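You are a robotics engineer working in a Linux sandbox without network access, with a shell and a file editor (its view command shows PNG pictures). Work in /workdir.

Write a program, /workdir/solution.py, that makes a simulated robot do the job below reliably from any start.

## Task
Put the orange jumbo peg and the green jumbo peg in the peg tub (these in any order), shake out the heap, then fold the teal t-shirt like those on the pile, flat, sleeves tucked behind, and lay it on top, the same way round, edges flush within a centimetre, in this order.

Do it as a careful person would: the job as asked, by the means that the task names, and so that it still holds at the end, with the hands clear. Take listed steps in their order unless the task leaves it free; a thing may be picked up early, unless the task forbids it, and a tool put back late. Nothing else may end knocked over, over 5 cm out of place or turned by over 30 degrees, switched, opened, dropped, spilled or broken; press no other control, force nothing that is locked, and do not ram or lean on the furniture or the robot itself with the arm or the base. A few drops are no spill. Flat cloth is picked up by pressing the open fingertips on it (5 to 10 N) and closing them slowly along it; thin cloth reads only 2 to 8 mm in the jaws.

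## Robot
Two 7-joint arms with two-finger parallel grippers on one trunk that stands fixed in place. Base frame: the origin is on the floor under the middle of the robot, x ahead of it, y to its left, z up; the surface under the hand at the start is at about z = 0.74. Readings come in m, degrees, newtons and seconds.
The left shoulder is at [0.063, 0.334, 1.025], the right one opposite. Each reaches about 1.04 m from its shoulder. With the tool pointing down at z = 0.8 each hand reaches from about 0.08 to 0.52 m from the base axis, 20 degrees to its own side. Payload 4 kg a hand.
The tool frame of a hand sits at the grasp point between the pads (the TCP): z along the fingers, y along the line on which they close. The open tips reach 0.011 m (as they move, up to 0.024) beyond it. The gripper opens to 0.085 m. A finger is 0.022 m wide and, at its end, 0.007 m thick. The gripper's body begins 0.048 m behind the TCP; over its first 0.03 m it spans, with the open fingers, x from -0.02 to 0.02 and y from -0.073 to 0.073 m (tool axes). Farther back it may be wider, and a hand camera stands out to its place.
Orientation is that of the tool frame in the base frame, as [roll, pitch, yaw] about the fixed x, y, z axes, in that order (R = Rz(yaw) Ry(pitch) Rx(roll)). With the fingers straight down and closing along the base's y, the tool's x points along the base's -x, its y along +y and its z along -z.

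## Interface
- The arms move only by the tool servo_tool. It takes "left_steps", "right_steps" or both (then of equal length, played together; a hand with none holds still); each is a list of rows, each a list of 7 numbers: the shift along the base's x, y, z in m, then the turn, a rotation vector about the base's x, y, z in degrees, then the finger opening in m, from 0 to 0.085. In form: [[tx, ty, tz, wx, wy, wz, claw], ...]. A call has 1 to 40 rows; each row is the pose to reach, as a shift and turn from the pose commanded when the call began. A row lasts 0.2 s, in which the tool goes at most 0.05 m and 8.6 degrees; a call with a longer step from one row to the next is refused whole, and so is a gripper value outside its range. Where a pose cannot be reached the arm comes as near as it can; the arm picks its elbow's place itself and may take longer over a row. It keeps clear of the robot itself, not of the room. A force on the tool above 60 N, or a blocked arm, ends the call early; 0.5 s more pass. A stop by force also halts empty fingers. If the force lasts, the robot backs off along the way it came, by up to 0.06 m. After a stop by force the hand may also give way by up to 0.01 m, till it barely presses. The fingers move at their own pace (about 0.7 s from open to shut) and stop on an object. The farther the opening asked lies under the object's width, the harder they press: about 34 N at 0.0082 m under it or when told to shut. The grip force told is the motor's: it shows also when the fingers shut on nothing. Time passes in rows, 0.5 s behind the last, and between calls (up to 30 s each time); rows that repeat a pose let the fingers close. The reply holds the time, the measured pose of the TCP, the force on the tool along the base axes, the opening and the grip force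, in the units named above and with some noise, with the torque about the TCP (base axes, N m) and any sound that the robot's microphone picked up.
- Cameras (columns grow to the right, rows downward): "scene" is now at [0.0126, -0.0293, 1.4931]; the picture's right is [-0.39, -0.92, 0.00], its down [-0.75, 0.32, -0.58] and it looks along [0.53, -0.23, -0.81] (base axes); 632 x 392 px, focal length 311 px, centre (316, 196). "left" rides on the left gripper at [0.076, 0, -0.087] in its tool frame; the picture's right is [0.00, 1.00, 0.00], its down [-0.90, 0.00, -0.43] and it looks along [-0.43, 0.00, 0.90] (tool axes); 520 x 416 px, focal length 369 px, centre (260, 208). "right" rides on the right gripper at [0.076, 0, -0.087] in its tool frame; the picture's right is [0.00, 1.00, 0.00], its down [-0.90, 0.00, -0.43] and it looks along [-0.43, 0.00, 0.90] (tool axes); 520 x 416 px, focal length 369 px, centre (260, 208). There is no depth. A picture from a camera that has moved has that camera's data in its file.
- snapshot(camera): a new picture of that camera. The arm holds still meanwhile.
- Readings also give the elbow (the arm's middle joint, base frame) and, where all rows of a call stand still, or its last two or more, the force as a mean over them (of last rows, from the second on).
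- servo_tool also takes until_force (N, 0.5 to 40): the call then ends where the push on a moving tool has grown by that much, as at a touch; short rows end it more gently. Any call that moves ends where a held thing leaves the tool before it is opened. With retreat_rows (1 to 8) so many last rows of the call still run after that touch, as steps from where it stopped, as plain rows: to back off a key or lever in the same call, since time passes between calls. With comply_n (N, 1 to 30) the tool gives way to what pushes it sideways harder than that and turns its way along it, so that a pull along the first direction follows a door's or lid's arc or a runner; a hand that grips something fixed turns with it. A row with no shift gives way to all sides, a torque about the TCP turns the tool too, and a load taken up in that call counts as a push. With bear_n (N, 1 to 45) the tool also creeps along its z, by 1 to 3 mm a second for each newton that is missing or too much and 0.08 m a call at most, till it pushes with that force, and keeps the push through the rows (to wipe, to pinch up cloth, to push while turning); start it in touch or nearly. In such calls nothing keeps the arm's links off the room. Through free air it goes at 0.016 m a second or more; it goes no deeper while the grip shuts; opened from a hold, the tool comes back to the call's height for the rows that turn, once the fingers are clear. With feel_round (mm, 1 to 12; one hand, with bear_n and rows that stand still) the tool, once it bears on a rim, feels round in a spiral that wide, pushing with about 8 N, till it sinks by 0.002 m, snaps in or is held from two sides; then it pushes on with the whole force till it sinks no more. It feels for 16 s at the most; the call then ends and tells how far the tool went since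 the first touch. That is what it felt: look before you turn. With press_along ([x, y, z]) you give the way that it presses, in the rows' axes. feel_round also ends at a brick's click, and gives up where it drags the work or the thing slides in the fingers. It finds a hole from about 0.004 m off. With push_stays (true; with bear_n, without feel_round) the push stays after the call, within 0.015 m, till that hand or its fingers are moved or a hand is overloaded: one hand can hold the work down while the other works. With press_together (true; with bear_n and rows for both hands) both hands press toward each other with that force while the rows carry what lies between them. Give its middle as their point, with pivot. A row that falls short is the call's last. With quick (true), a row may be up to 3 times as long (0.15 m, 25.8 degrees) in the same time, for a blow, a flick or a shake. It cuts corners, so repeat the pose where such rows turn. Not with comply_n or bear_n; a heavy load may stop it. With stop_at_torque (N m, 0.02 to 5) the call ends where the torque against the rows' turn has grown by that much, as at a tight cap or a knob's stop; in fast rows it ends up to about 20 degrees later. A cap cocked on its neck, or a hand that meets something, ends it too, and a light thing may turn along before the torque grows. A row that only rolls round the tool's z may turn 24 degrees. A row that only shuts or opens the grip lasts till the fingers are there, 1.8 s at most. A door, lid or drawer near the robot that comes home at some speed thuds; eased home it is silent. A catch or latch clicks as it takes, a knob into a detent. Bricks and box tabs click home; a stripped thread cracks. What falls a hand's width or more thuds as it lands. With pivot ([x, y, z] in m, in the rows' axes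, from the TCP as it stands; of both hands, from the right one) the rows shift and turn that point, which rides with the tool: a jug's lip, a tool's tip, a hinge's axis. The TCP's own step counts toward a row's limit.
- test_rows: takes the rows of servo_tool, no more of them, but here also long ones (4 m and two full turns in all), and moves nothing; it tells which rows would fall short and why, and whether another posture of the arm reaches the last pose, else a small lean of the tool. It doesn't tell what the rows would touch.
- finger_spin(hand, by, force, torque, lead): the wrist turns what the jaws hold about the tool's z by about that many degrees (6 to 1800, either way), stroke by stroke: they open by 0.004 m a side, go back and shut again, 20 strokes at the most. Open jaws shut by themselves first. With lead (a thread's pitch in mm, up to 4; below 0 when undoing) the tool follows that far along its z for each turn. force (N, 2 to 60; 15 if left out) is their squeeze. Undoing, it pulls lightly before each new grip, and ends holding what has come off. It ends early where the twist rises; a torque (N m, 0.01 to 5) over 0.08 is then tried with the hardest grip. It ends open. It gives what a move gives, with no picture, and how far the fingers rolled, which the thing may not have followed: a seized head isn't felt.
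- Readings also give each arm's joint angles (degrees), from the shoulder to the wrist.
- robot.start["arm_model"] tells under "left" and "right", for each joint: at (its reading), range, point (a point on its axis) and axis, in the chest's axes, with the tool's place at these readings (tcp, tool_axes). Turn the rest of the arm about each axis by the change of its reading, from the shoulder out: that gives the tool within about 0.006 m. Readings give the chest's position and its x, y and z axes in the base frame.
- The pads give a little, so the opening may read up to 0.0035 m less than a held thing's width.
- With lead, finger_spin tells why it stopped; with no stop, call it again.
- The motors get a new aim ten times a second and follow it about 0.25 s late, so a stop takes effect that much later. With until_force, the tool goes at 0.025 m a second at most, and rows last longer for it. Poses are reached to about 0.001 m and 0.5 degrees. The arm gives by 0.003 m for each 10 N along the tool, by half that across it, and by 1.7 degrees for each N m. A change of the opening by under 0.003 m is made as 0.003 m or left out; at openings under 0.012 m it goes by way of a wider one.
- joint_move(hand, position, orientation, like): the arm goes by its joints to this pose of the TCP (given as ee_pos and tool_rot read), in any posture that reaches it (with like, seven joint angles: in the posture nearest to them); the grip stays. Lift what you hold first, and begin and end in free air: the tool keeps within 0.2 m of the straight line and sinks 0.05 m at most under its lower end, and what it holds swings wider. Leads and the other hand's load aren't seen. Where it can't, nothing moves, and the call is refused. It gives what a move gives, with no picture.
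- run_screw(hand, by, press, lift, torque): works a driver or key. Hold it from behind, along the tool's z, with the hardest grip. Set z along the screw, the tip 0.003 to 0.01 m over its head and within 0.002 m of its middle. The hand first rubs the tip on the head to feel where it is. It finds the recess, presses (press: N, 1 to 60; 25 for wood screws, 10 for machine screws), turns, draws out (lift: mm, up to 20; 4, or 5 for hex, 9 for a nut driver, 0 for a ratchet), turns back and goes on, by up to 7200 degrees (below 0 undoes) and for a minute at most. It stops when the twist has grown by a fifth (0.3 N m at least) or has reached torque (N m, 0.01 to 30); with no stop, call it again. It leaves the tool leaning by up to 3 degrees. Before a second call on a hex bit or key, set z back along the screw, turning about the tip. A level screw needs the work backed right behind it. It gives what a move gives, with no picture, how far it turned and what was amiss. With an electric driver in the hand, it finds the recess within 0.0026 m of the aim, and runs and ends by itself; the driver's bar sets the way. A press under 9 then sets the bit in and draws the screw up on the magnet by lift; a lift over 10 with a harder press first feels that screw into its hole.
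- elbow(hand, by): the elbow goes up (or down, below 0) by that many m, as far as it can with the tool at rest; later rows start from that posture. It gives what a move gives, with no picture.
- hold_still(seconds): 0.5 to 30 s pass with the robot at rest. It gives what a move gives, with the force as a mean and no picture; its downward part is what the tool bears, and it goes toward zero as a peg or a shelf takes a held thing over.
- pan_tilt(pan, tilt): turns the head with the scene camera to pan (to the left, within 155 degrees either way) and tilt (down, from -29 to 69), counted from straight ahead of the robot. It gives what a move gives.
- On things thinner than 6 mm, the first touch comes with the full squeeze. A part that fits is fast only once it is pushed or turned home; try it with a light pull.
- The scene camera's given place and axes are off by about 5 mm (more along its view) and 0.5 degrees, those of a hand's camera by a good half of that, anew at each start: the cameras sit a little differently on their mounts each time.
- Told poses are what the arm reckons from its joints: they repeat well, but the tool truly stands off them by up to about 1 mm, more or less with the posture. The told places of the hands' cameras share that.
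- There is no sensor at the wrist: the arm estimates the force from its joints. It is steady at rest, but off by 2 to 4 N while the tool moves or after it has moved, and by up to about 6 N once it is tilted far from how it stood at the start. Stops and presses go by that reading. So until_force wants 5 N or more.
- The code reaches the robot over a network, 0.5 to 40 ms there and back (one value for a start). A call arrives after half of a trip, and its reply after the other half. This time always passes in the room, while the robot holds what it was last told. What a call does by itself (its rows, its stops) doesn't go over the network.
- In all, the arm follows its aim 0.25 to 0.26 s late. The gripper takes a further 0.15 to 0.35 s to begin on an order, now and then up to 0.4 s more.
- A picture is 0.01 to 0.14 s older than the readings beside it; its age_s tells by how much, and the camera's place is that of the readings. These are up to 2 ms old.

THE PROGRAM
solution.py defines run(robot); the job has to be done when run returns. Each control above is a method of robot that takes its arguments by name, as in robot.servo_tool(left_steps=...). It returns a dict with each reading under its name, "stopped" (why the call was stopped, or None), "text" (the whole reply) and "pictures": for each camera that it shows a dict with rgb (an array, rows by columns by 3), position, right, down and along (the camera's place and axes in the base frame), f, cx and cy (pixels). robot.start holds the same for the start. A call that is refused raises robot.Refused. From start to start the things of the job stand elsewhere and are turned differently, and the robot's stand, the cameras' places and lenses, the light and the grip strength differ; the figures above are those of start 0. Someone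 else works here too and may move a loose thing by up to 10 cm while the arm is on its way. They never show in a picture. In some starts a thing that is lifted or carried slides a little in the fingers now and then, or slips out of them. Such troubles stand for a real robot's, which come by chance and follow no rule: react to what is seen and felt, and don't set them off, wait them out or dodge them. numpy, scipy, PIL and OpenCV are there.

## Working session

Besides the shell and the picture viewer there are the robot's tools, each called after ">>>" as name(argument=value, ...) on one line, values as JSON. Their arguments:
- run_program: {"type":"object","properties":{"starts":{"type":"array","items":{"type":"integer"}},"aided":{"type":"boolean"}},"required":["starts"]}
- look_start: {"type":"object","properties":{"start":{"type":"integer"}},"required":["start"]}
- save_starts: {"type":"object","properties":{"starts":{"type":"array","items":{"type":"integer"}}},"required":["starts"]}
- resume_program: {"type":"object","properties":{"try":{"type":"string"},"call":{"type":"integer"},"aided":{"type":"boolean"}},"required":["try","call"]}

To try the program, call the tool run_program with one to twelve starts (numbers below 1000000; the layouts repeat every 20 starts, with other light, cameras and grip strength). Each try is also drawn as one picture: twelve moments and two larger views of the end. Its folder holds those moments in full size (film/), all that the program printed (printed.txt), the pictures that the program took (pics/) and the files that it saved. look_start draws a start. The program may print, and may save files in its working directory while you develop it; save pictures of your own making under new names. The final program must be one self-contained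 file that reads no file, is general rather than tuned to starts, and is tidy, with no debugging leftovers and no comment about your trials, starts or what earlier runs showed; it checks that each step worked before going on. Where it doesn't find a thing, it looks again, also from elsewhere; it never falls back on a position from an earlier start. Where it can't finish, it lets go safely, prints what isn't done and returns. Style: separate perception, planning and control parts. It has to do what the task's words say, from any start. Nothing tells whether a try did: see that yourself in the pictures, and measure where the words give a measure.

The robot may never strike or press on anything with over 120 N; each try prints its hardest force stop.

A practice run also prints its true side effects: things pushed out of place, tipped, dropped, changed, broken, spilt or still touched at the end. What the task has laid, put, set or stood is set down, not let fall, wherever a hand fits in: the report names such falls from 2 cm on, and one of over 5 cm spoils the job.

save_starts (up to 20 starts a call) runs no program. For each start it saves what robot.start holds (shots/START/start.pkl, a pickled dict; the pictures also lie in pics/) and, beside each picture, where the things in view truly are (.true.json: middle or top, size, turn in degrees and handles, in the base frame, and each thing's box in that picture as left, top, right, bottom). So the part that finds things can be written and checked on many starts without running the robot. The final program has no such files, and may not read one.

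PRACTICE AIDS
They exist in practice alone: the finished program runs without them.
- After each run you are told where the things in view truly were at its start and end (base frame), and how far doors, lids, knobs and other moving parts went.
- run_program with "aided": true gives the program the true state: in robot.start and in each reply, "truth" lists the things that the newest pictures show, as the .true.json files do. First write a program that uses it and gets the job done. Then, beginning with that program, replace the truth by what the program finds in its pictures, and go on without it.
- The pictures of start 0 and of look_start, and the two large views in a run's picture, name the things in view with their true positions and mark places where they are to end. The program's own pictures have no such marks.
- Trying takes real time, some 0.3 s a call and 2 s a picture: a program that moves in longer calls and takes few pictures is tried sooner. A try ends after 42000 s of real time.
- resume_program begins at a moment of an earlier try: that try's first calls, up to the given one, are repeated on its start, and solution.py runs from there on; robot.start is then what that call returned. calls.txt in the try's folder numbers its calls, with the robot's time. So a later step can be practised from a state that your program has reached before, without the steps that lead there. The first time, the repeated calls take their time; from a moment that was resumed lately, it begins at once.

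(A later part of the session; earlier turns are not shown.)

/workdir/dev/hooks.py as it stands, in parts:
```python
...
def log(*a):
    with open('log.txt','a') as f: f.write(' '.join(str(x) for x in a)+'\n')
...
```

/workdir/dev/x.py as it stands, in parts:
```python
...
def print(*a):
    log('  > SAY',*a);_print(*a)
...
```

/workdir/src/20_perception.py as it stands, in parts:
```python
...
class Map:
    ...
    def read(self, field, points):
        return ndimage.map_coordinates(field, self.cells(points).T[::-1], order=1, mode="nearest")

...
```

>>> run_program(starts=[240,241,242,243,244,245,246,247,248,249,250,251], aided=true)

```text
start 240: the program ran to its end; ended at 551 s after 208 calls; force stops 0; side effects: none; picture: runs/022_start240/film.png
truly, at the start (base frame, m): jumbo peg middle [0.471, -0.426, 0.756], turned -91.0 degrees; peg tub top [0.573, -0.437, 0.752], turned -96.0 degrees; jumbo peg middle [0.4, -0.403, 0.756], turned 130.0 degrees; teal t-shirt middle [0.523, -0.099, 0.775], its own corners (two of the hem, then the upper outer ends) [[0.567, -0.107, 0.741], [0.517, -0.126, 0.742], [0.408, -0.109, 0.741], [0.563, -0.042, 0.741]], the middle of its top edge [0.494, -0.099, 0.796], 18% lying open; peg tub middle [0.573, -0.437, 0.77], turned -96.0 degrees; small wooden board middle [0.513, -0.43, 0.744], turned -96.0 degrees; folded pink t-shirt middle [0.398, 0.175, 0.771], turned -88.0 degrees; folded yellow t-shirt middle [0.408, 0.179, 0.75], turned -89.0 degrees
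truly, at the end (base frame, m): jumbo peg middle [0.561, -0.433, 0.76], turned -99.0 degrees; peg tub top [0.579, -0.436, 0.752], turned -98.0 degrees; jumbo peg middle [0.603, -0.442, 0.76], turned 82.0 degrees; teal t-shirt middle [0.392, 0.171, 0.796], its own corners (two of the hem, then the upper outer ends) [[0.454, 0.168, 0.799], [0.47, 0.135, 0.787], [0.419, 0.091, 0.792], [0.435, 0.23, 0.794]], the middle of its top edge [0.49, 0.164, 0.783], 27% lying open; small wooden board middle [0.519, -0.428, 0.744], turned -98.0 degrees; peg tub middle [0.579, -0.436, 0.77], turned -98.0 degrees; folded pink t-shirt middle [0.398, 0.175, 0.771], turned -88.0 degrees
Done: the pegs are in the tub and the t-shirt lies folded on the pile.

start 241: the program ran to its end; ended at 663 s after 232 calls; force stops 0; side effects: none; picture: runs/022_start241/film.png
truly, at the start (base frame, m): jumbo peg middle [0.475, -0.389, 0.756], turned -81.0 degrees; peg tub top [0.577, -0.381, 0.752], turned -86.0 degrees; jumbo peg middle [0.417, -0.393, 0.756], turned -92.0 degrees; teal t-shirt middle [0.523, -0.1, 0.775], its own corners (two of the hem, then the upper outer ends) [[0.567, -0.107, 0.741], [0.517, -0.127, 0.742], [0.407, -0.109, 0.741], [0.563, -0.042, 0.741]], the middle of its top edge [0.494, -0.099, 0.796], 18% lying open; small wooden board middle [0.517, -0.386, 0.744], turned -86.0 degrees; peg tub middle [0.577, -0.381, 0.77], turned -86.0 degrees; folded pink t-shirt middle [0.397, 0.181, 0.771], turned -89.0 degrees; folded yellow t-shirt middle [0.405, 0.183, 0.75], turned -91.0 degrees
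truly, at the end (base frame, m): jumbo peg middle [0.561, -0.384, 0.76], turned -87.0 degrees; peg tub top [0.578, -0.381, 0.752], turned -85.0 degrees; jumbo peg middle [0.604, -0.381, 0.76], turned -87.0 degrees; teal t-shirt middle [0.627, -0.065, 0.745], its own corners (two of the hem, then the upper outer ends) [[0.674, 0.217, 0.75], [0.549, -0.038, 0.742], [0.779, -0.302, 0.745], [0.414, 0.007, 0.749]], the middle of its top edge [0.534, -0.212, 0.742], 70% lying open; folded pink t-shirt middle [0.397, 0.181, 0.771], turned -89.0 degrees; folded yellow t-shirt middle [0.405, 0.183, 0.75], turned -91.0 degrees
folding the shirt: the strip's lower half doesn't lie folded on the pile
EXC TimeoutError: cap

start 242: the program ran to its end; ended at 634 s after 243 calls; force stops 0; side effects: none; picture: runs/022_start242/film.png
truly, at the start (base frame, m): jumbo peg middle [0.582, -0.474, 0.756], turned -100.0 degrees; peg tub top [0.68, -0.5, 0.752], turned -105.0 degrees; jumbo peg middle [0.526, -0.458, 0.756], turned -111.0 degrees; teal t-shirt middle [0.623, -0.15, 0.775], its own corners (two of the hem, then the upper outer ends) [[0.667, -0.157, 0.741], [0.617, -0.177, 0.742], [0.507, -0.159, 0.741], [0.663, -0.092, 0.741]], the middle of its top edge [0.594, -0.149, 0.796], 18% lying open; folded pink t-shirt middle [0.491, 0.112, 0.771], turned -88.0 degrees; folded yellow t-shirt middle [0.5, 0.115, 0.75], turned -89.0 degrees
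truly, at the end (base frame, m): jumbo peg middle [0.662, -0.495, 0.76], turned -106.0 degrees; peg tub top [0.68, -0.5, 0.752], turned -105.0 degrees; jumbo peg middle [0.702, -0.506, 0.76], turned -105.0 degrees; teal t-shirt middle [0.734, -0.162, 0.746], its own corners (two of the hem, then the upper outer ends) [[0.642, -0.219, 0.751], [0.869, -0.399, 0.756], [0.592, -0.31, 0.741], [0.765, 0.112, 0.759]], the middle of its top edge [0.608, -0.057, 0.742], 60% lying open
folding the shirt: it doesn't lie neatly on the pile
EXC TimeoutError: cap

start 243: the program ran to its end; ended at 673 s after 251 calls; force stops 0; side effects: none; picture: runs/022_start243/film.png
truly, at the start (base frame, m): jumbo peg middle [0.479, -0.388, 0.756], turned -91.0 degrees; peg tub top [0.581, -0.398, 0.752], turned -96.0 degrees; jumbo peg middle [0.421, -0.382, 0.756], turned -102.0 degrees; teal t-shirt middle [0.519, -0.103, 0.772], its own corners (two of the hem, then the upper outer ends) [[0.515, -0.024, 0.741], [0.524, -0.096, 0.741], [0.421, -0.152, 0.741], [0.596, -0.048, 0.741]], the middle of its top edge [0.497, -0.187, 0.745], 21% lying open; peg tub middle [0.581, -0.398, 0.77], turned -96.0 degrees; small wooden board middle [0.521, -0.392, 0.744], turned -96.0 degrees; folded pink t-shirt middle [0.403, 0.15, 0.771], turned -96.0 degrees; folded yellow t-shirt middle [0.41, 0.146, 0.75], turned -98.0 degrees
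truly, at the end (base frame, m): jumbo peg middle [0.558, -0.4, 0.76], turned -95.0 degrees; peg tub top [0.58, -0.401, 0.752], turned -94.0 degrees; jumbo peg middle [0.6, -0.404, 0.76], turned -94.0 degrees; teal t-shirt middle [0.664, -0.077, 0.746], its own corners (two of the hem, then the upper outer ends) [[0.682, 0.206, 0.749], [0.564, -0.07, 0.753], [0.829, -0.276, 0.753], [0.45, -0.023, 0.741]], the middle of its top edge [0.603, -0.233, 0.742], 61% lying open
folding the shirt: it doesn't lie neatly on the pile
EXC TimeoutError: cap

start 244: the program ran to its end; ended at 815 s after 302 calls; force stops 0; side effects: none; picture: runs/022_start244/film.png
truly, at the start (base frame, m): jumbo peg middle [0.54, -0.23, 0.756], turned -79.0 degrees; peg tub top [0.641, -0.22, 0.752], turned -84.0 degrees; jumbo peg middle [0.482, -0.236, 0.756], turned -90.0 degrees; teal t-shirt middle [0.551, 0.053, 0.772], its own corners (two of the hem, then the upper outer ends) [[0.555, -0.026, 0.741], [0.546, 0.046, 0.741], [0.649, 0.103, 0.741], [0.474, -0.002, 0.741]], the middle of its top edge [0.573, 0.137, 0.745], 20% lying open; folded pink t-shirt middle [0.447, 0.332, 0.771], turned -89.0 degrees; folded yellow t-shirt middle [0.455, 0.334, 0.75], turned -91.0 degrees; small wooden board middle [0.581, -0.226, 0.744], turned -84.0 degrees; peg tub middle [0.641, -0.22, 0.77], turned -84.0 degrees
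truly, at the end (base frame, m): jumbo peg middle [0.621, -0.221, 0.76], turned -85.0 degrees; peg tub top [0.642, -0.22, 0.752], turned -84.0 degrees; jumbo peg middle [0.665, -0.22, 0.76], turned -85.0 degrees; teal t-shirt middle [0.441, 0.33, 0.795], its own corners (two of the hem, then the upper outer ends) [[0.504, 0.33, 0.798], [0.509, 0.305, 0.788], [0.492, 0.256, 0.794], [0.476, 0.386, 0.794]], the middle of its top edge [0.553, 0.338, 0.783], 28% lying open; folded pink t-shirt middle [0.447, 0.332, 0.771], turned -89.0 degrees
spreading the shirt: the right hand doesn't hold the shirt
folding the shirt: it doesn't lie neatly on the pile
EXC TimeoutError: cap

start 245: the program ran to its end; ended at 632 s after 236 calls; force stops 0; side effects: none; picture: runs/022_start245/film.png
truly, at the start (base frame, m): jumbo peg middle [0.542, -0.339, 0.756], turned -91.0 degrees; peg tub top [0.643, -0.349, 0.752], turned -96.0 degrees; jumbo peg middle [0.484, -0.333, 0.756], turned -102.0 degrees; teal t-shirt middle [0.551, -0.047, 0.772], its own corners (two of the hem, then the upper outer ends) [[0.555, -0.126, 0.741], [0.546, -0.054, 0.741], [0.649, 0.003, 0.741], [0.474, -0.102, 0.741]], the middle of its top edge [0.573, 0.037, 0.745], 20% lying open; small wooden board middle [0.583, -0.343, 0.744], turned -96.0 degrees; folded pink t-shirt middle [0.456, 0.208, 0.771], turned -90.0 degrees; peg tub middle [0.643, -0.349, 0.77], turned -96.0 degrees; folded yellow t-shirt middle [0.464, 0.209, 0.75], turned -91.0 degrees
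truly, at the end (base frame, m): jumbo peg middle [0.62, -0.339, 0.76], turned -100.0 degrees; peg tub top [0.644, -0.346, 0.752], turned -98.0 degrees; jumbo peg middle [0.662, -0.346, 0.76], turned -99.0 degrees; teal t-shirt middle [0.668, -0.07, 0.749], its own corners (two of the hem, then the upper outer ends) [[0.54, -0.279, 0.752], [0.793, -0.226, 0.767], [0.803, -0.11, 0.77], [0.449, 0.02, 0.743]], the middle of its top edge [0.695, 0.079, 0.742], 72% lying open; folded pink t-shirt middle [0.456, 0.208, 0.771], turned -90.0 degrees; folded yellow t-shirt middle [0.464, 0.209, 0.75], turned -91.0 degrees
folding the shirt: it doesn't lie neatly on the pile
EXC TimeoutError: cap

start 246: the program ran to its end; ended at 653 s after 247 calls; force stops 0; side effects: none; picture: runs/022_start246/film.png
truly, at the start (base frame, m): jumbo peg middle [0.463, -0.515, 0.756], turned -88.0 degrees; peg tub top [0.565, -0.521, 0.752], turned -93.0 degrees; jumbo peg middle [0.405, -0.512, 0.756], turned -99.0 degrees; teal t-shirt middle [0.497, -0.15, 0.775], its own corners (two of the hem, then the upper outer ends) [[0.453, -0.143, 0.741], [0.503, -0.123, 0.742], [0.613, -0.14, 0.741], [0.457, -0.208, 0.741]], the middle of its top edge [0.527, -0.15, 0.796], 18% lying open; folded pink t-shirt middle [0.397, 0.132, 0.771], turned -89.0 degrees; small wooden board middle [0.505, -0.518, 0.744], turned -93.0 degrees; folded yellow t-shirt middle [0.405, 0.134, 0.75], turned -91.0 degrees; peg tub middle [0.565, -0.521, 0.77], turned -93.0 degrees
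truly, at the end (base frame, m): jumbo peg middle [0.542, -0.52, 0.76], turned -93.0 degrees; peg tub top [0.565, -0.521, 0.752], turned -93.0 degrees; jumbo peg middle [0.583, -0.524, 0.76], turned -92.0 degrees; teal t-shirt middle [0.691, -0.175, 0.751], its own corners (two of the hem, then the upper outer ends) [[0.743, -0.332, 0.764], [0.542, -0.375, 0.742], [0.753, -0.312, 0.755], [0.604, -0.01, 0.748]], the middle of its top edge [0.66, -0.091, 0.744], 40% lying open; leaflet middle [0.743, 0.682, 1.193], turned -90.0 degrees
folding the shirt: it doesn't lie neatly on the pile
EXC TimeoutError: cap

start 247: the program ran to its end; ended at 694 s after 257 calls; force stops 0; side effects: none; picture: runs/022_start247/film.png
truly, at the start (base frame, m): jumbo peg middle [0.475, -0.486, 0.756], turned -70.0 degrees; peg tub top [0.573, -0.459, 0.752], turned -75.0 degrees; jumbo peg middle [0.419, -0.502, 0.756], turned -81.0 degrees; teal t-shirt middle [0.519, -0.103, 0.772], its own corners (two of the hem, then the upper outer ends) [[0.515, -0.024, 0.741], [0.524, -0.096, 0.741], [0.421, -0.152, 0.741], [0.596, -0.048, 0.741]], the middle of its top edge [0.497, -0.187, 0.745], 21% lying open; small wooden board middle [0.515, -0.475, 0.744], turned -75.0 degrees; peg tub middle [0.573, -0.459, 0.77], turned -75.0 degrees; folded pink t-shirt middle [0.397, 0.181, 0.771], turned -89.0 degrees; folded yellow t-shirt middle [0.405, 0.183, 0.75], turned -91.0 degrees
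truly, at the end (base frame, m): jumbo peg middle [0.552, -0.47, 0.76], turned -75.0 degrees; peg tub top [0.574, -0.459, 0.752], turned -75.0 degrees; jumbo peg middle [0.594, -0.459, 0.76], turned -76.0 degrees; teal t-shirt middle [0.388, 0.18, 0.797], its own corners (two of the hem, then the upper outer ends) [[0.466, 0.19, 0.79], [0.473, 0.144, 0.789], [0.393, 0.114, 0.8], [0.438, 0.206, 0.796]], the middle of its top edge [0.482, 0.158, 0.796], 24% lying open; small wooden board middle [0.515, -0.475, 0.744], turned -75.0 degrees; peg tub middle [0.574, -0.459, 0.77], turned -75.0 degrees; folded pink t-shirt middle [0.397, 0.181, 0.771], turned -89.0 degrees
folding the shirt: it doesn't lie neatly on the pile
EXC TimeoutError: cap

start 248: the program ran to its end; ended at 661 s after 247 calls; force stops 0; side effects: none; picture: runs/022_start248/film.png
truly, at the start (base frame, m): jumbo peg middle [0.47, -0.33, 0.756], turned -65.0 degrees; peg tub top [0.565, -0.294, 0.752], turned -70.0 degrees; jumbo peg middle [0.415, -0.35, 0.756], turned -76.0 degrees; teal t-shirt middle [0.523, 0.001, 0.775], its own corners (two of the hem, then the upper outer ends) [[0.567, -0.007, 0.741], [0.517, -0.026, 0.742], [0.407, -0.009, 0.741], [0.563, 0.058, 0.741]], the middle of its top edge [0.494, 0.001, 0.796], 18% lying open; small wooden board middle [0.509, -0.315, 0.744], turned -70.0 degrees; peg tub middle [0.565, -0.294, 0.77], turned -70.0 degrees; folded pink t-shirt middle [0.397, 0.282, 0.771], turned -89.0 degrees; folded yellow t-shirt middle [0.405, 0.284, 0.75], turned -91.0 degrees
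truly, at the end (base frame, m): jumbo peg middle [0.545, -0.304, 0.76], turned -70.0 degrees; peg tub top [0.566, -0.294, 0.752], turned -70.0 degrees; jumbo peg middle [0.584, -0.286, 0.76], turned -69.0 degrees; teal t-shirt middle [0.665, 0.032, 0.747], its own corners (two of the hem, then the upper outer ends) [[0.758, -0.237, 0.757], [0.554, -0.074, 0.742], [0.61, 0.199, 0.746], [0.51, -0.047, 0.745]], the middle of its top edge [0.61, 0.186, 0.755], 52% lying open; folded pink t-shirt middle [0.397, 0.282, 0.771], turned -89.0 degrees; folded yellow t-shirt middle [0.405, 0.284, 0.75], turned -91.0 degrees
folding the shirt: it doesn't lie neatly on the pile
EXC TimeoutError: cap

start 249: the program ran to its end; ended at 689 s after 243 calls; force stops 0; side effects: none; picture: runs/022_start249/film.png
truly, at the start (base frame, m): jumbo peg middle [0.469, -0.33, 0.756], turned -87.0 degrees; peg tub top [0.571, -0.334, 0.752], turned -92.0 degrees; jumbo peg middle [0.411, -0.328, 0.756], turned -98.0 degrees; teal t-shirt middle [0.519, -0.003, 0.772], its own corners (two of the hem, then the upper outer ends) [[0.515, 0.076, 0.741], [0.524, 0.004, 0.741], [0.421, -0.052, 0.741], [0.596, 0.052, 0.741]], the middle of its top edge [0.497, -0.087, 0.745], 21% lying open; peg tub middle [0.571, -0.334, 0.77], turned -92.0 degrees; small wooden board middle [0.511, -0.332, 0.744], turned -92.0 degrees; folded pink t-shirt middle [0.402, 0.247, 0.771], turned -89.0 degrees; folded yellow t-shirt middle [0.41, 0.249, 0.75], turned -90.0 degrees
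truly, at the end (base frame, m): jumbo peg middle [0.543, -0.321, 0.76], turned -98.0 degrees; peg tub top [0.566, -0.328, 0.752], turned -96.0 degrees; jumbo peg middle [0.585, -0.328, 0.76], turned -97.0 degrees; teal t-shirt middle [0.399, 0.243, 0.796], its own corners (two of the hem, then the upper outer ends) [[0.478, 0.25, 0.797], [0.469, 0.234, 0.79], [0.441, 0.168, 0.789], [0.44, 0.31, 0.792]], the middle of its top edge [0.513, 0.251, 0.783], 26% lying open; folded pink t-shirt middle [0.402, 0.247, 0.771], turned -89.0 degrees; small wooden board middle [0.507, -0.321, 0.744], turned -96.0 degrees; folded yellow t-shirt middle [0.41, 0.249, 0.75], turned -90.0 degrees; peg tub middle [0.566, -0.328, 0.77], turned -96.0 degrees
Done: the pegs are in the tub and the t-shirt lies folded on the pile.

start 250: the program ran to its end; ended at 623 s after 242 calls; force stops 0; side effects: none; picture: runs/022_start250/film.png
truly, at the start (base frame, m): jumbo peg middle [0.624, -0.429, 0.756], turned -76.0 degrees; peg tub top [0.725, -0.413, 0.752], turned -81.0 degrees; jumbo peg middle [0.566, -0.437, 0.756], turned -87.0 degrees; teal t-shirt middle [0.651, -0.047, 0.772], its own corners (two of the hem, then the upper outer ends) [[0.655, -0.126, 0.741], [0.646, -0.054, 0.741], [0.749, 0.002, 0.741], [0.574, -0.102, 0.741]], the middle of its top edge [0.673, 0.037, 0.745], 20% lying open; small wooden board middle [0.665, -0.422, 0.744], turned -81.0 degrees; folded pink t-shirt middle [0.549, 0.176, 0.771], turned -85.0 degrees; peg tub middle [0.725, -0.413, 0.77], turned -81.0 degrees; folded yellow t-shirt middle [0.559, 0.181, 0.75], turned -87.0 degrees
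truly, at the end (base frame, m): jumbo peg middle [0.705, -0.419, 0.76], turned -82.0 degrees; peg tub top [0.725, -0.413, 0.752], turned -81.0 degrees; jumbo peg middle [0.746, -0.413, 0.76], turned -82.0 degrees; teal t-shirt middle [0.781, -0.068, 0.746], its own corners (two of the hem, then the upper outer ends) [[0.538, 0.022, 0.751], [0.643, -0.262, 0.741], [0.932, -0.271, 0.748], [0.815, 0.182, 0.742]], the middle of its top edge [0.812, -0.061, 0.742], 75% lying open
folding the shirt: it doesn't lie neatly on the pile
EXC TimeoutError: cap

start 251: the program ran to its end; ended at 670 s after 240 calls; force stops 0; side effects: none; picture: runs/022_start251/film.png
truly, at the start (base frame, m): jumbo peg middle [0.596, -0.279, 0.756], turned -78.0 degrees; peg tub top [0.697, -0.267, 0.752], turned -83.0 degrees; jumbo peg middle [0.523, -0.269, 0.756], turned -54.0 degrees; teal t-shirt middle [0.597, 0.05, 0.775], its own corners (two of the hem, then the upper outer ends) [[0.553, 0.057, 0.741], [0.603, 0.077, 0.742], [0.713, 0.06, 0.741], [0.557, -0.008, 0.741]], the middle of its top edge [0.627, 0.05, 0.796], 18% lying open; small wooden board middle [0.637, -0.274, 0.744], turned -83.0 degrees; peg tub middle [0.697, -0.267, 0.77], turned -83.0 degrees; folded pink t-shirt middle [0.512, 0.329, 0.771], turned -84.0 degrees; folded yellow t-shirt middle [0.521, 0.336, 0.75], turned -85.0 degrees
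truly, at the end (base frame, m): jumbo peg middle [0.675, -0.273, 0.76], turned -83.0 degrees; peg tub top [0.698, -0.267, 0.752], turned -83.0 degrees; jumbo peg middle [0.717, -0.266, 0.76], turned -83.0 degrees; teal t-shirt middle [0.505, 0.335, 0.796], its own corners (two of the hem, then the upper outer ends) [[0.575, 0.369, 0.799], [0.598, 0.237, 0.783], [0.534, 0.244, 0.792], [0.567, 0.385, 0.795]], the middle of its top edge [0.604, 0.322, 0.79], 29% lying open; folded pink t-shirt middle [0.512, 0.329, 0.771], turned -84.0 degrees
folding the shirt: it doesn't lie neatly on the pile
EXC TimeoutError: cap
```

```bash
cd /workdir; for n in 240 241 242 243 244 245 246 247 248 249 250 251; do echo "== $n"; grep -E "STRIP|lower_half|upper_half|OVERH|SAY|lay_by_sh" runs/022_start$n/log.txt | cut -c1-110; done; cat dev/p2.py dev/ex.py
```

```text
== 240
  > STRIP [ 0.554 -0.144] 2 len 0.440 mean 0.094 min 0.087 max 0.107 even True
  > lower_half [0.088 0.02 ]
  > lower_half [0.086 0.005]
  > lower_half [ 0.078 -0.002]
  > upper_half [ 0.009 -0.003] 
  > upper_half [ 0.008 -0.002] 
  > upper_half [ 0.006 -0.001] 
  > OVERHANG misfit 0.0048 off 0.0065 rough 0.054
  > SAY Done: the pegs are in the tub and the t-shirt lies folded on the pile.
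== 241
  > STRIP [ 0.561 -0.119] 9 len 0.438 mean 0.091 min 0.076 max 0.097 even True
  > SAY folding the shirt: the strip's lower half doesn't lie folded on the pile
  > SAY EXC TimeoutError: cap
== 242
  > STRIP [ 0.603 -0.196] -1 len 0.438 mean 0.083 min 0.074 max 0.095 even True
  > lower_half [ 0.077 -0.003]
  > upper_half [ 0.009 -0.001] 
  > upper_half [ 0.008 -0.001] 
  > upper_half [ 0.003 -0.001] 
  > OVERHANG misfit 0.0116 off 0.0090 rough 0.169
  > SAY folding the shirt: it doesn't lie neatly on the pile
  > SAY EXC TimeoutError: cap
== 243
  > lay_by_shoulders done 
  > STRIP [ 0.559 -0.138] 5 len 0.433 mean 0.088 min 0.084 max 0.090 even True
  > lower_half [0.067 0.017]
  > lower_half [0.073 0.002]
  > upper_half [-0.012 -0.   ] 
  > OVERHANG misfit 0.0107 off 0.0052 rough 0.050
  > SAY folding the shirt: it doesn't lie neatly on the pile
  > SAY EXC TimeoutError: cap
== 244
  > SAY spreading the shirt: the right hand doesn't hold the shirt
  > STRIP [0.562 0.046] 5 len 0.442 mean 0.094 min 0.090 max 0.098 even True
  > lower_half [0.09  0.002]
  > lower_half [0.086 0.007]
  > lower_half [ 0.078 -0.002]
  > upper_half [ 0.001 -0.005] 
  > upper_half [ 0.001 -0.005] 
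  > upper_half [ 0.001 -0.004] 
  > OVERHANG misfit 0.0103 off 0.0062 rough 0.059
  > SAY folding the shirt: it doesn't lie neatly on the pile
  > SAY EXC TimeoutError: cap
== 245
  > STRIP [ 0.568 -0.072] 9 len 0.433 mean 0.087 min 0.076 max 0.098 even True
  > lower_half [0.066 0.007]
  > lower_half [ 0.079 -0.001]
  > upper_half [-0.018  0.006] 
  > upper_half [-0.019  0.004] 
  > upper_half [-0.019  0.002] 
  > OVERHANG misfit 0.0162 off 0.0040 rough 0.055
  > SAY folding the shirt: it doesn't lie neatly on the pile
  > SAY EXC TimeoutError: cap
== 246
  > STRIP [ 0.549 -0.199] 6 len 0.430 mean 0.083 min 0.079 max 0.087 even True
  > lower_half [0.063 0.014]
  > lower_half [ 0.079 -0.002]
  > upper_half [0.003 0.   ] 
  > upper_half [0.003 0.001] 
  > upper_half [0.003 0.   ] 
  > OVERHANG misfit 0.0143 off 0.0076 rough 0.045
  > SAY folding the shirt: it doesn't lie neatly on the pile
  > SAY EXC TimeoutError: cap
== 247
  > lay_by_shoulders done 
  > STRIP [ 0.562 -0.165] 3 len 0.439 mean 0.085 min 0.079 max 0.090 even True
  > lower_half [0.076 0.009]
  > lower_half [0.08  0.004]
  > upper_half [ 0.004 -0.005] 
  > upper_half [ 0.002 -0.004] 
  > upper_half [-0.001 -0.004] 
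  > OVERHANG misfit 0.0133 off 0.0024 rough 0.071
  > SAY folding the shirt: it doesn't lie neatly on the pile
  > SAY EXC TimeoutError: cap
== 248
  > STRIP [ 0.563 -0.038] 3 len 0.439 mean 0.092 min 0.088 max 0.096 even True
  > lower_half [0.084 0.002]
  > upper_half [ 0.001 -0.008] 
  > upper_half [ 0.    -0.004] 
  > upper_half [ 0.    -0.002] 
  > OVERHANG misfit 0.0102 off 0.0043 rough 0.061
  > SAY folding the shirt: it doesn't lie neatly on the pile
  > SAY EXC TimeoutError: cap
== 249
  > STRIP [ 0.557 -0.055] 7 len 0.438 mean 0.090 min 0.078 max 0.096 even True
  > lower_half [0.068 0.006]
  > lower_half [ 0.085 -0.003]
  > upper_half [-0.002 -0.002] 
  > upper_half [-0.002 -0.002] 
  > OVERHANG misfit 0.0072 off 0.0042 rough 0.043
  > SAY Done: the pegs are in the tub and the t-shirt lies folded on the pile.
== 250
  > STRIP [ 0.662 -0.133] 6 len 0.435 mean 0.094 min 0.089 max 0.098 even True
  > lower_half [0.091 0.001]
  > lower_half [ 0.081 -0.   ]
  > upper_half [-0.009 -0.003] 
  > upper_half [-0.01  -0.003] 
  > upper_half [-0.01  -0.002] 
  > OVERHANG misfit 0.0092 off 0.0018 rough 0.113
  > SAY folding the shirt: it doesn't lie neatly on the pile
  > SAY EXC TimeoutError: cap
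== 251
  > STRIP [0.619 0.023] 10 len 0.438 mean 0.092 min 0.078 max 0.098 even True
  > lower_half [ 0.073 -0.   ]
  > upper_half [ 0.003 -0.001] 
  > upper_half [ 0.002 -0.   ] 
  > OVERHANG misfit 0.0106 off 0.0087 rough 0.081
  > SAY folding the shirt: it doesn't lie neatly on the pile
  > SAY EXC TimeoutError: cap
"""p2.py run starts: every packet seen (top view) or last scene view, with measures"""
from ex import *
import re
def events(run,n):
    d=f'/workdir/runs/{run}_start{n}';L=open(d+'/log.txt').read().split('\n')
    fs=sorted(glob.glob(d+'/pics/*.png'),key=lambda f:int(os.path.basename(f).split('_')[0]));fs=[f for f in fs if '/000_' not in f];k=-1;E=[];pile=None;tr=None
    for l in L:
        if ' snap ' in l: k+=1;tr=l
        if l.startswith('pile'):
            x=[float(v) for v in re.findall(r'-?\d+\.\d*',l)];a=heading(x[2])
            pile=Box(np.array([[i*x[3]/2,j*x[4]/2] for i in(-1,1) for j in(-1,1)]*3)@np.array([a,left_of(a)])+x[:2],a)
        if l.startswith('  > ') and k>=0: E.append((l[4:],fs[k],pile,k,fs,tr))
    return E
def starts(run): return [d.split('start')[1] for d in sorted(glob.glob(f'/workdir/runs/{run}_*'))]
if __name__=='__main__':
    run=sys.argv[1];ims=[]
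    for n in (sys.argv[2].split(',') if len(sys.argv)>2 else starts(run)):
        for l,f,b,k,fs,tr in events(run,n):
            if l.startswith('OVERHANG'):
                im=pileview(f,b,n+' '+l[16:22],half=.15,cell=.00085);ims.append(im)
                c=cloth_on_pile(V(f),b,.008);P=b.local(c.points);h=np.array([b.length,b.width])/2
                s=side_edges(P,np.arange(-.08,.061,.02));o=np.percentile(P,[.1,99.9],0)
                t=[x for x in truth(int(n)) if 'pink' in x['name']]
                print(n,'near %d far %d right %d left %d'%tuple(np.round(1e3*np.array([-o[0,0]-h[0],o[1,0]-h[0],-o[0,1]-h[1],o[1,1]-h[1]]))),'R',(1e3*(-s[:,0]-h[1])).round().astype(int),'L',(1e3*(s[:,1]-h[1])).round().astype(int),'print',c.front_up and (b.local(c.emblem)*1e3).round(),'top',tr.split('top ')[1][:5] if 'top ' in tr else '')
    mont(ims,5,'/workdir/view/a.png',1)
"""ex.py run starts tags: tagged pictures"""
import sys
from pile import *
def tagged(run,n):
    d=f'/workdir/runs/{run}_start{n}';L=open(d+'/log.txt').read().split('\n')
    fs=sorted(glob.glob(d+'/pics/*.png'),key=lambda f:int(os.path.basename(f).split('_')[0]));fs=[f for f in fs if '/000_' not in f];k=-1;T={}
    for l in L:
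        if ' snap ' in l: k+=1
        if '> PIC' in l: T[tuple(l.split()[2:4])]=fs[k]
    return T
def upright(f,b,along,label,cell=.0016):
    v=V(f);m=Map(v,at(b.place(along,0),PILE_TOP+.22),.26,cell,(at(-b.left,0),-UP))
    im=np.ascontiguousarray((np.clip(m.rgb,0,1)*255).astype('u1')[:,70:-70]);cv2.line(im,(im.shape[1]//2,0),(im.shape[1]//2,20),(255,255,255));cv2.line(im,(im.shape[1]//2,290),(im.shape[1]//2,325),(255,255,255))
    cv2.putText(im,label,(4,18),0,.5,(255,255,0),2);return im
if __name__=='__main__':
    run=sys.argv[1];ims=[]
    for n in sys.argv[2].split(','):
        b,_=pile_of(run,n);T=tagged(run,n)
        for t in sys.argv[3].split(','):
            tag,cam=t.split(':');cam={'s':'scene','l':'left','r':'right'}[cam]
            f=T.get((tag,cam))
            if f is None: ims.append(np.zeros_like(ims[-1]));continue
            ims.append(upright(f,b,.08,n+' '+t) if tag[0]=='H' else pileview(f,b,n+' '+t,half=.16,cell=.0011,z=PILE_TOP+(.006 if tag[0]=='L' else .015)))
    mont(ims,int(sys.argv[4]),'/workdir/view/a.png',1)
```

```bash
cd /workdir/dev; python3 p2.py 022
```

```text
240 near -2 far -3 right 2 left 0 R [ 2  0 -1 -2 -2 -3 -2 -3] L [-8 -5 -4 -2 -1  0  1  2] print [-8.  5.] top 0.822
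242 near -1 far -11 right -7 left -6 R [-13 -12 -12 -11 -10 -11 -12 -12] L [ -7  -6  -6  -7  -6  -6  -6 -10] print [-17.  -9.] top 0.826
243 near -10 far 12 right -1 left -1 R [ 0 -1 -2 -2 -1  0 -2 -2] L [-4 -4 -4 -3 -2 -1 -1 -1] print [ 9. -5.] top 0.819
244 near 2 far 6 right -3 left -3 R [-13 -12 -12 -11 -10 -10  -9  -8] L [-3 -4 -5 -4 -4 -5 -6 -6] print [-4.  6.] top 0.821
245 near -16 far 12 right -4 left 1 R [-6 -8 -7 -7 -4 -4 -4 -5] L [-11  -9  -8  -6  -8  -9  -7  -4] print [ 2. -4.] top 0.822
246 near -1 far -5 right -5 left -11 R [ -5  -5  -6  -8  -9 -10 -10  -5] L [-19 -17 -16 -13 -11 -12 -11 -11] print [-14.  -6.] top 0.822
247 near 1 far -13 right -6 left -5 R [-13 -12 -13 -15 -16 -14 -15 -10] L [-6 -6 -7 -6 -6 -7 -5 -6] print [-12.   2.] top 0.829
248 near -4 far -2 right 12 left 1 R [-11 -13 -12 -11 -11  -6  -1   7] L [ 2 -1 -1 -4 -5 -7 -8 -9] print [-8.  4.] top 0.821
249 near -4 far 4 right -3 left -4 R [ -2  -3  -3  -6  -7  -8 -10  -9] L [-10  -9  -8  -6  -5  -6  -7  -5] print [-6.  4.] top 0.819
250 near -7 far 5 right -4 left -6 R [-11 -11  -9 -10 -11  -9  -8  -6] L [-9 -7 -8 -8 -7 -7 -6 -5] print [2. 2.] top 0.818
251 near -2 far -7 right 10 left 11 R [-3  1  4  7 10 12  8 11] L [11 10 10 10 11 11 11 11] print [-5.  9.] top 0.821
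```

View /workdir/view/a.png

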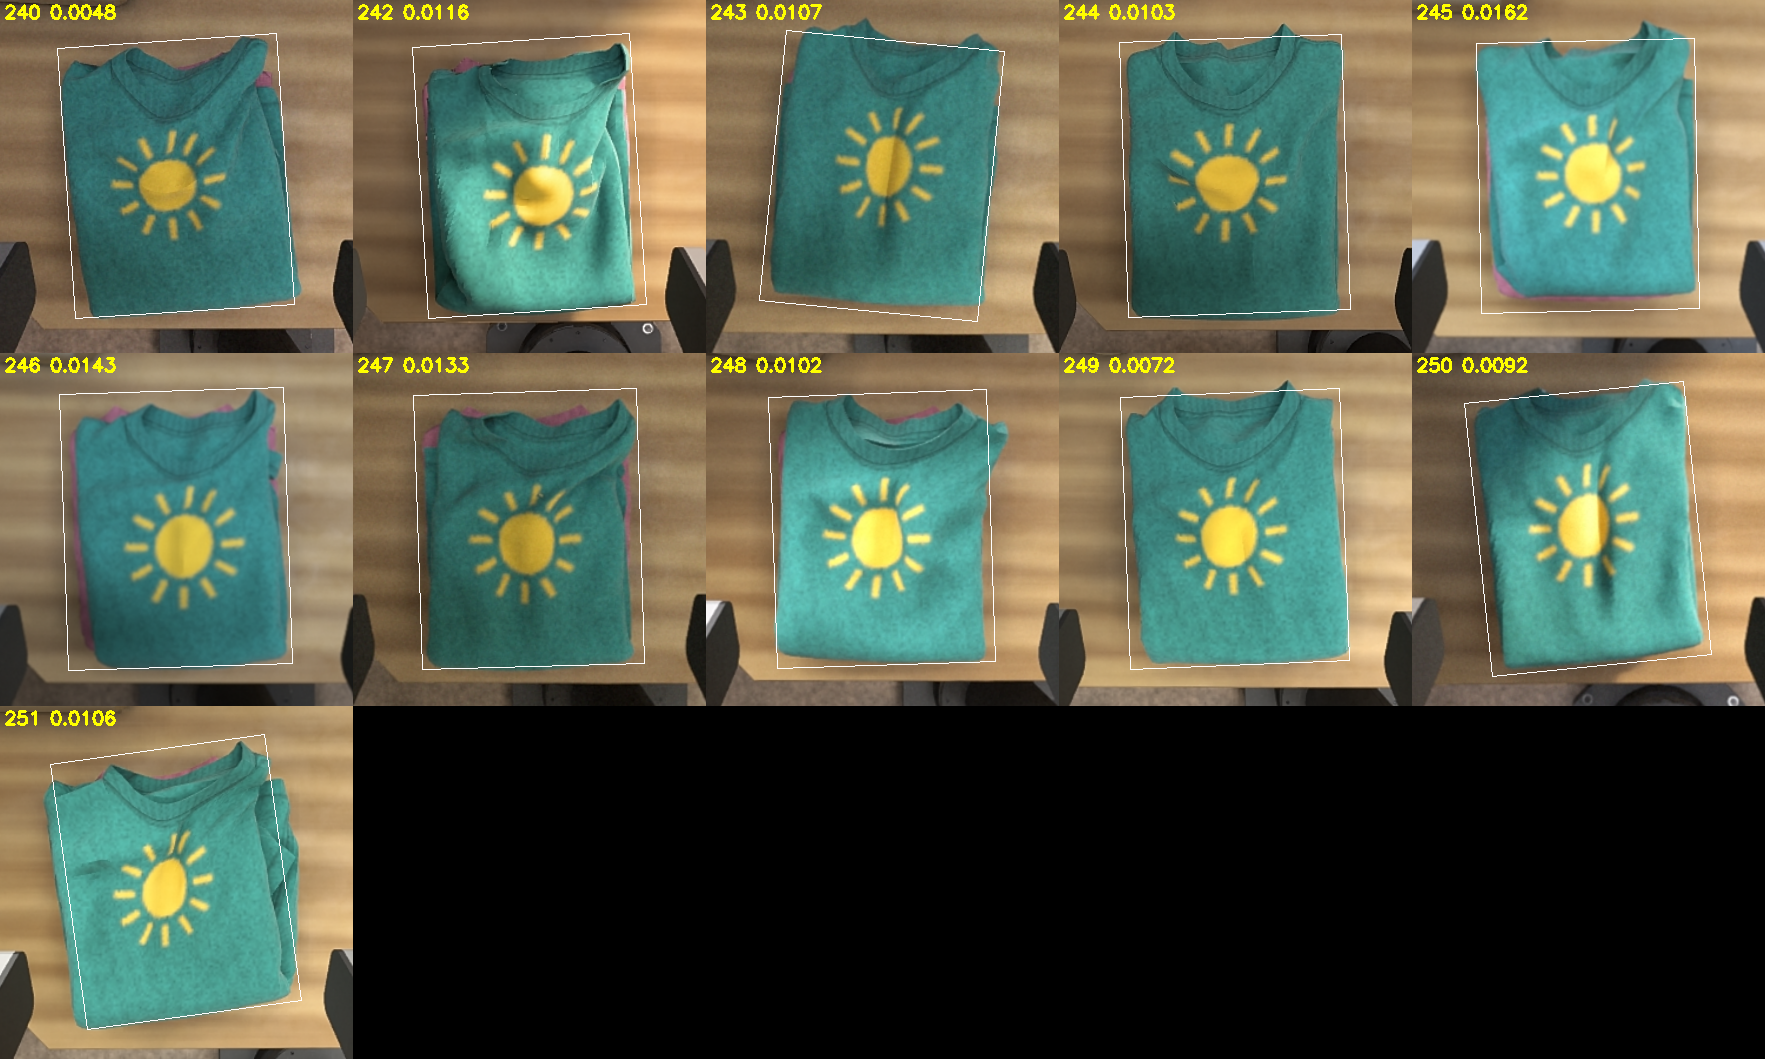

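```bash
cd /workdir; for n in 240 241 242 243 244 245 246 247 248 249 250 251; do echo -n "$n "; grep -o "t=[0-9.]* real=[0-9]*" runs/022_start$n/log.txt | tail -1; ls -l --time-style=+%H:%M runs/022_start$n/log.txt | awk '{print $6}'; done | paste - -; cat dev/g.py dev/g2.py dev/s2.py; cd dev; python3 g.py 022; python3 g2.py 022
```

```text
240 t=550.9 real=7420	23:18
241 t=663.4 real=10174	00:04
242 t=634.4 real=9572	23:53
243 t=673.2 real=10714	00:13
244 t=815.1 real=11223	00:21
245 t=631.6 real=10021	00:01
246 t=653.4 real=10044	00:01
247 t=694.2 real=9510	23:53
248 t=660.5 real=10483	00:08
249 t=689.0 real=10326	00:06
250 t=622.9 real=9394	23:50
251 t=669.5 real=9131	23:46
"""g.py run: shoulder pinches from the logs"""
import sys,glob,re,json,numpy as np
np.set_printoptions(suppress=True)
for d in sorted(glob.glob(f'/workdir/runs/{sys.argv[1]}_*')):
    L=open(d+'/log.txt').read().split('\n');n=int(d.split('start')[1])
    for i,l in enumerate(L):
        if '> GAUGE' in l:
            tr=[x for x in L[:i] if '> track' in x][-1];lean=re.findall(r"\[(\d+)",tr)
            j=next(k for k in range(i,len(L)) if 'bear_n' in L[k])
            g=lambda k:[float(L[k+a].split('gap')[1].split()[0])*1e3 for a in(1,2)]
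            F=lambda k:[eval(L[k+a].split('F ')[1].split(' gap')[0]) for a in(1,2)]
            z=[re.findall(r'-?\d+\.\d*',L[j+a])[2] for a in(1,2)]
            s=f'{n} lean {lean} pinch gap {np.round(g(j),1)} z {z} Fz {[f[2] for f in F(j)]}'
            k=next((k for k in range(j,min(j+9,len(L))) if 'until_force' in L[k]),None)
            if k and 'stretch' in L[k+3]: s+=f' lifted {np.round(g(k-3),1)} T {(F(k-3)[1][1]-F(k-3)[0][1])/2:.1f} -> {(F(k)[1][1]-F(k)[0][1])/2:.1f} hang {(F(k+4)[1][1]-F(k+4)[0][1])/2:.1f} {np.round(g(k+4),1)}'
            print(s)
        if '> OVERH' in l:
            t=[x for x in json.load(open(f'/workdir/shots/{n%20}/pics/000_scene.true.json'))['things'] if 'pink' in x['name']]
            if t and 'neck' in L[i-1]:
                a=np.radians(t[0]['yaw']+90);R=np.array([[np.cos(a),-np.sin(a)],[np.sin(a),np.cos(a)]]);nk=np.array(eval(L[i-1].split('neck ')[1].split(']')[0]+']'))
                C=np.array([float(x) for x in re.findall(r'-?\d+\.\d*',L[i-1].split('corners')[1])]).reshape(4,3)
                print('     true neck',((nk[:2]-t[0]['centre'][:2])@R*1e3).round(),'z',nk[2],'corners',((C[:,:2]-t[0]['centre'][:2])@R*1e3).round().astype(int).tolist(),l[12:])
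"""g2.py run: side folds from the logs: landing forces, true neck shifts"""
import sys,glob,re,json,numpy as np
for d in sorted(glob.glob(f'/workdir/runs/{sys.argv[1]}_*')):
    L=open(d+'/log.txt').read().split('\n');n=int(d.split('start')[1])
    for i,l in enumerate(L):
        if '> STRIP' in l and 'STRIP' not in L[i-1]:
            j=max(k for k in range(i) if '> FIT' in L[k]);seg=L[j-1:i]
            nk=[np.array(eval(x.split('neck ')[1].split(']')[0]+']')) for x in seg if 'neck' in x]
            s=''
            for k in [k for k,x in enumerate(seg) if 'bear_n' in x]:
                k=next(a for a in range(k+1,len(seg)) if 'servo' in seg[a])
                h=sorted([(float(re.findall(r'-?\d+\.\d*',seg[k+a])[0]),seg[k+a].split()[0],eval(seg[k+a].split('F ')[1].split(' gap')[0])[2]) for a in(1,2)])
                s+=f' | sleeve {h[0][1]} {h[0][2]:5.1f} hem {h[1][2]:5.1f}'
            print(n,s,'dneck y',[int(round((b_-a)[1]*1e3)) for a,b_ in zip(nk,nk[1:])],l.split('mean')[-1][:6])
"""s2.py run [starts]: side folds in the frame of the flat fit"""
from p2 import *
run=sys.argv[1];ims=[];sel=sys.argv[2].split(',') if len(sys.argv)>2 else []
for n in starts(run):
    last=None;j=0
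    for l,f,b,k,fs,tr in events(run,n):
        if l.startswith('FIT'): last=(f,k)
        if l.startswith('STRIP'):
            v=V(last[0]);c=Cloth(v,v.position[:2]+[.07,0]);fit=ShirtFit(c);ctr=fit.place(0,.21)
            seq=[last[0],fs[last[1]+1],f];st=[.07,.14,.21,.28,.35,.40];out=[];row=[]
            for g in seq:
                cl=Cloth(V(g),ctr);P=fit.local(cl.points)[:,::-1];out.append(side_edges(P,st)*1e3)
                m=Map(V(g),at(ctr,TABLE+.008),.27,.0018);im=disp(m)
                for s in(-1,1): cv2.line(im,*[tuple(px(m,fit.place(s*.093,a))[0]) for a in(0,.43)],(255,255,255))
                row.append(im[:,[20,60,85][len(row)]:-[20,20,85][len(row)]])
            I=lambda a:' '.join('%4d'%x for x in a)
            print(n,j,'flat',I(out[0][-2]),'| 1st L',I(out[1][:,1]),' (R',I(out[1][-2:,0]),') | 2nd L',I(out[2][:,1]),' R',I(out[2][:,0]))
            im=np.hstack(row);cv2.putText(im,f'{n}.{j} '+l.split('mean')[1][:6],(4,18),0,.6,(255,255,0),2)
            if f'{n}.{j}' in sel: ims.append(im)
            j+=1
if ims: mont(ims,3,'/workdir/view/a.png',1)
240 lean ['0', '40'] pinch gap [4.  2.7] z ['0.769', '0.769'] Fz [8.2, 9.3] lifted [4.  2.7] T 1.8 -> 2.8 hang 1.0 [4.  2.7]
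     true neck [ 92. -14.] z 0.783 corners [[-116, 73], [-102, -101], [106, -78], [102, 83]]  misfit 0.0048 off 0.0065 rough 0.054
241 lean ['0', '30'] pinch gap [3.9 3.9] z ['0.769', '0.768'] Fz [8.8, 10.2] lifted [3.7 3.7] T 1.5 -> 4.0 hang 3.7 [3.7 3.2]
242 lean ['0', '55'] pinch gap [3.3 3.3] z ['0.77', '0.769'] Fz [6.1, 8.8] lifted [2.6 3.3] T 0.0 -> 1.6 hang 0.4 [2.6 3.3]
     true neck [ 95. -24.] z 0.802 corners [[-102, 84], [-108, -85], [98, -83], [91, 77]]  misfit 0.0116 off 0.0090 rough 0.169
243 lean ['0', '35'] pinch gap [4.8 4.3] z ['0.769', '0.77'] Fz [6.2, 7.2] lifted [4.8 4.1] T 0.1 -> 3.9 hang 2.5 [4.8 4.1]
     true neck [118. -16.] z 0.775 corners [[-95, -97], [132, -69], [118, 78], [-106, 78]]  misfit 0.0107 off 0.0052 rough 0.050
244 lean ['0', '15'] pinch gap [3.6 4.1] z ['0.769', '0.77'] Fz [8.5, 7.1] lifted [3.2 4.1] T -0.2 -> 0.9 hang -0.6 [3.2 4.1]
     true neck [106.   4.] z 0.783 corners [[-113, 81], [-113, -83], [107, -89], [101, 87]]  misfit 0.0103 off 0.0062 rough 0.059
245 lean ['0', '30'] pinch gap [3.5 3.5] z ['0.769', '0.769'] Fz [7.7, 8.3] lifted [3.5 3.5] T 0.3 -> 2.2 hang 1.5 [3.5 3.5]
     true neck [110.  -5.] z 0.784 corners [[-83, 75], [-95, -90], [117, -85], [105, 91]]  misfit 0.0162 off 0.0040 rough 0.055
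246 lean ['0', '45'] pinch gap [3.7 4.4] z ['0.769', '0.769'] Fz [7.3, 7.0] lifted [3.7 4.1] T 0.1 -> 2.5 hang 1.5 [3.7 4.1]
     true neck [ 94. -22.] z 0.791 corners [[-109, 68], [-106, -87], [102, -84], [93, 73]]  misfit 0.0143 off 0.0076 rough 0.045
247 lean ['5', '40'] pinch gap [4.  3.2] z ['0.769', '0.769'] Fz [8.6, 6.6] lifted [3.6 2.8] T 1.1 -> 1.9 hang 2.5 [3.6 2.8]
     true neck [ 85. -24.] z 0.796 corners [[-111, 79], [-106, -85], [101, -72], [100, 63]]  misfit 0.0133 off 0.0024 rough 0.071
248 lean ['0', '25'] pinch gap [3.1 3.1] z ['0.769', '0.77'] Fz [7.5, 6.8] lifted [3.1 3.1] T -0.2 -> 2.2 hang 1.5 [3.1 3.1]
     true neck [ 89. -17.] z 0.79 corners [[-109, -81], [86, -102], [108, 74], [-94, 93]]  misfit 0.0102 off 0.0043 rough 0.061
249 lean ['0', '25'] pinch gap [7.2 4.1] z ['0.77', '0.769'] Fz [8.1, 7.3] lifted [3.2 4.1] T 1.7 -> 4.5 hang 2.3 [3.2 4.1]
     true neck [111.   2.] z 0.783 corners [[-109, 70], [-100, -93], [109, -84], [99, 86]]  misfit 0.0072 off 0.0042 rough 0.043
250 lean ['0', '55'] pinch gap [3.6 3.6] z ['0.769', '0.769'] Fz [6.5, 5.7] lifted [3.1 3.6] T 0.3 -> 3.5 hang 1.4 [3.1 3.6]
     true neck [115.  -9.] z 0.782 corners [[-107, 78], [-100, -86], [108, -91], [111, 82]]  misfit 0.0092 off 0.0018 rough 0.113
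251 lean ['0', '25'] pinch gap [3.6 2.8] z ['0.769', '0.769'] Fz [7.1, 7.1] lifted [3.2 2.4] T 0.2 -> 1.7 hang 1.0 [3.2 2.4]
     true neck [ 91. -17.] z 0.79 corners [[-110, 97], [-103, -86], [92, -88], [97, 92]]  misfit 0.0106 off 0.0087 rough 0.081
240  | sleeve l  -0.3 hem   0.6 | sleeve l   1.2 hem   2.3 dneck y [9, 1, 0, 0]  0.094
241  | sleeve l   0.2 hem   4.1 | sleeve r   1.1 hem   4.0 dneck y [9, -16, 0, 0]  0.091
242  | sleeve l   0.5 hem   5.0 | sleeve l   3.1 hem   4.1 dneck y [9, 1, 0, 0]  0.083
243  | sleeve r   2.0 hem   2.8 | sleeve l  -0.1 hem   2.5 dneck y [11, -7, 0, 0]  0.088
244  | sleeve r   0.1 hem  -0.3 | sleeve r  -0.4 hem   2.1 dneck y [12, -11, 0, 0]  0.094
245  | sleeve r   1.3 hem   0.9 | sleeve r   0.3 hem   5.0 dneck y [12, -16, 0, 0]  0.087
246  | sleeve l  -0.2 hem   2.5 | sleeve l  -0.5 hem   3.1 dneck y [10, -11, 0, 0]  0.083
247  | sleeve l  -0.1 hem   3.2 | sleeve l   0.3 hem  -1.3 dneck y [7, -9, 0, 0]  0.085
248  | sleeve r  -1.3 hem   2.2 | sleeve l   1.9 hem   2.4 dneck y [16, -14, 0, 0]  0.092
249  | sleeve r   0.8 hem   1.4 | sleeve r  -0.4 hem   3.4 dneck y [14, -16, 0, 0]  0.090
250  | sleeve r  -0.2 hem   5.2 | sleeve l   1.8 hem   3.9 dneck y [14, -1, 0, 0]  0.094
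251  | sleeve r   1.2 hem   0.4 | sleeve r   1.9 hem   2.3 dneck y [7, -9, 0, 0]  0.092
```

```bash
cd /workdir/dev; python3 s2.py 022 240.0,241.0,242.0,243.0,244.0,245.0,246.0,247.0,248.0,249.0,250.0,251.0; python3 - <<'EOF'
import re
for n in (240,244):
    T=[(float(a),int(b)) for a,b in re.findall(r't=([\d.]+) real=(\d+)',open(f'/workdir/runs/022_start{n}/log.txt').read())]
    out=[];last=T[0]
    for t in T:
        if t[0]-last[0]>50: out.append(f'{t[0]:.0f}@{t[1]}:{(t[1]-last[1])/(t[0]-last[0]):.1f}');last=t
    print(n,' '.join(out))
EOF
```

```text
240 0 flat -159  159 | 1st L  100  102  104  105  103   96  (R -143 -142 ) | 2nd L   99   99  100  102  101   96  R  -79  -81  -84  -92  -97 -106
241 0 flat -157  160 | 1st L  103  103  104  104  102   97  (R -145 -139 ) | 2nd L   89   90   95   96   98   95  R  -96  -96  -94  -86  -68  -79
242 0 flat -156  158 | 1st L   97  102  104  104  102   95  (R -145 -147 ) | 2nd L   97   96   96   98   96   91  R  -58  -58  -59  -72  -81  -87
243 0 flat -160  159 | 1st L  101  101  104  108  111  111  (R -147 -142 ) | 2nd L   91   88   90   90   93   93  R  -81  -82  -85  -85  -84  -86
244 0 flat -152  158 | 1st L  101  101  108  111  110  107  (R -142 -135 ) | 2nd L   90   91   96   97   97   94  R  -90  -91  -92  -95  -94  -89
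245 0 flat -153  158 | 1st L  107  105  108  106  100   98  (R -145 -142 ) | 2nd L   92   95  100  102  100   99  R  -86  -82  -77  -71  -56  -76
246 0 flat -158  159 | 1st L  106  104  104  102   94   96  (R -142 -139 ) | 2nd L   93   91   92   92   90   94  R  -68  -70  -71  -76  -75  -70
247 0 flat -157  158 | 1st L   97   97   98  100   96   85  (R -139 -138 ) | 2nd L   87   85   86   88   86   81  R  -72  -78  -82  -89  -91  -91
248 0 flat -154  155 | 1st L  104  103  107  109  113  105  (R -146 -146 ) | 2nd L   90   87   92   93   95   89  R  -89  -93  -92  -93  -94  -92
249 0 flat -156  158 | 1st L  106  105  108  111  112  111  (R -142 -143 ) | 2nd L   92   93   98  101  106  107  R  -84  -85  -84  -83  -69  -63
250 0 flat -153  159 | 1st L  105  104  109  110  106  104  (R -144 -143 ) | 2nd L  102  100  104  102   98   96  R  -80  -80  -83  -88  -93  -93
251 0 flat -148  160 | 1st L  102  102  106  110  109  108  (R -142 -139 ) | 2nd L   94   94   98  101  101  100  R  -89  -91  -92  -90  -73  -71
240 59@66:1.2 116@405:5.9 169@1747:25.3 221@2403:12.7 278@3287:15.3 329@3869:11.6 382@4401:9.9 435@5278:16.5 491@5884:10.8 542@7411:30.3
244 64@70:1.1 118@638:10.5 168@2214:31.3 224@2916:12.6 277@3408:9.3 331@4162:14.0 382@5029:16.8 439@6714:29.6 493@7367:12.1 544@8044:13.4 596@8637:11.4 651@9210:10.4 702@9803:11.7 752@10141:6.7 805@11213:20.5
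```

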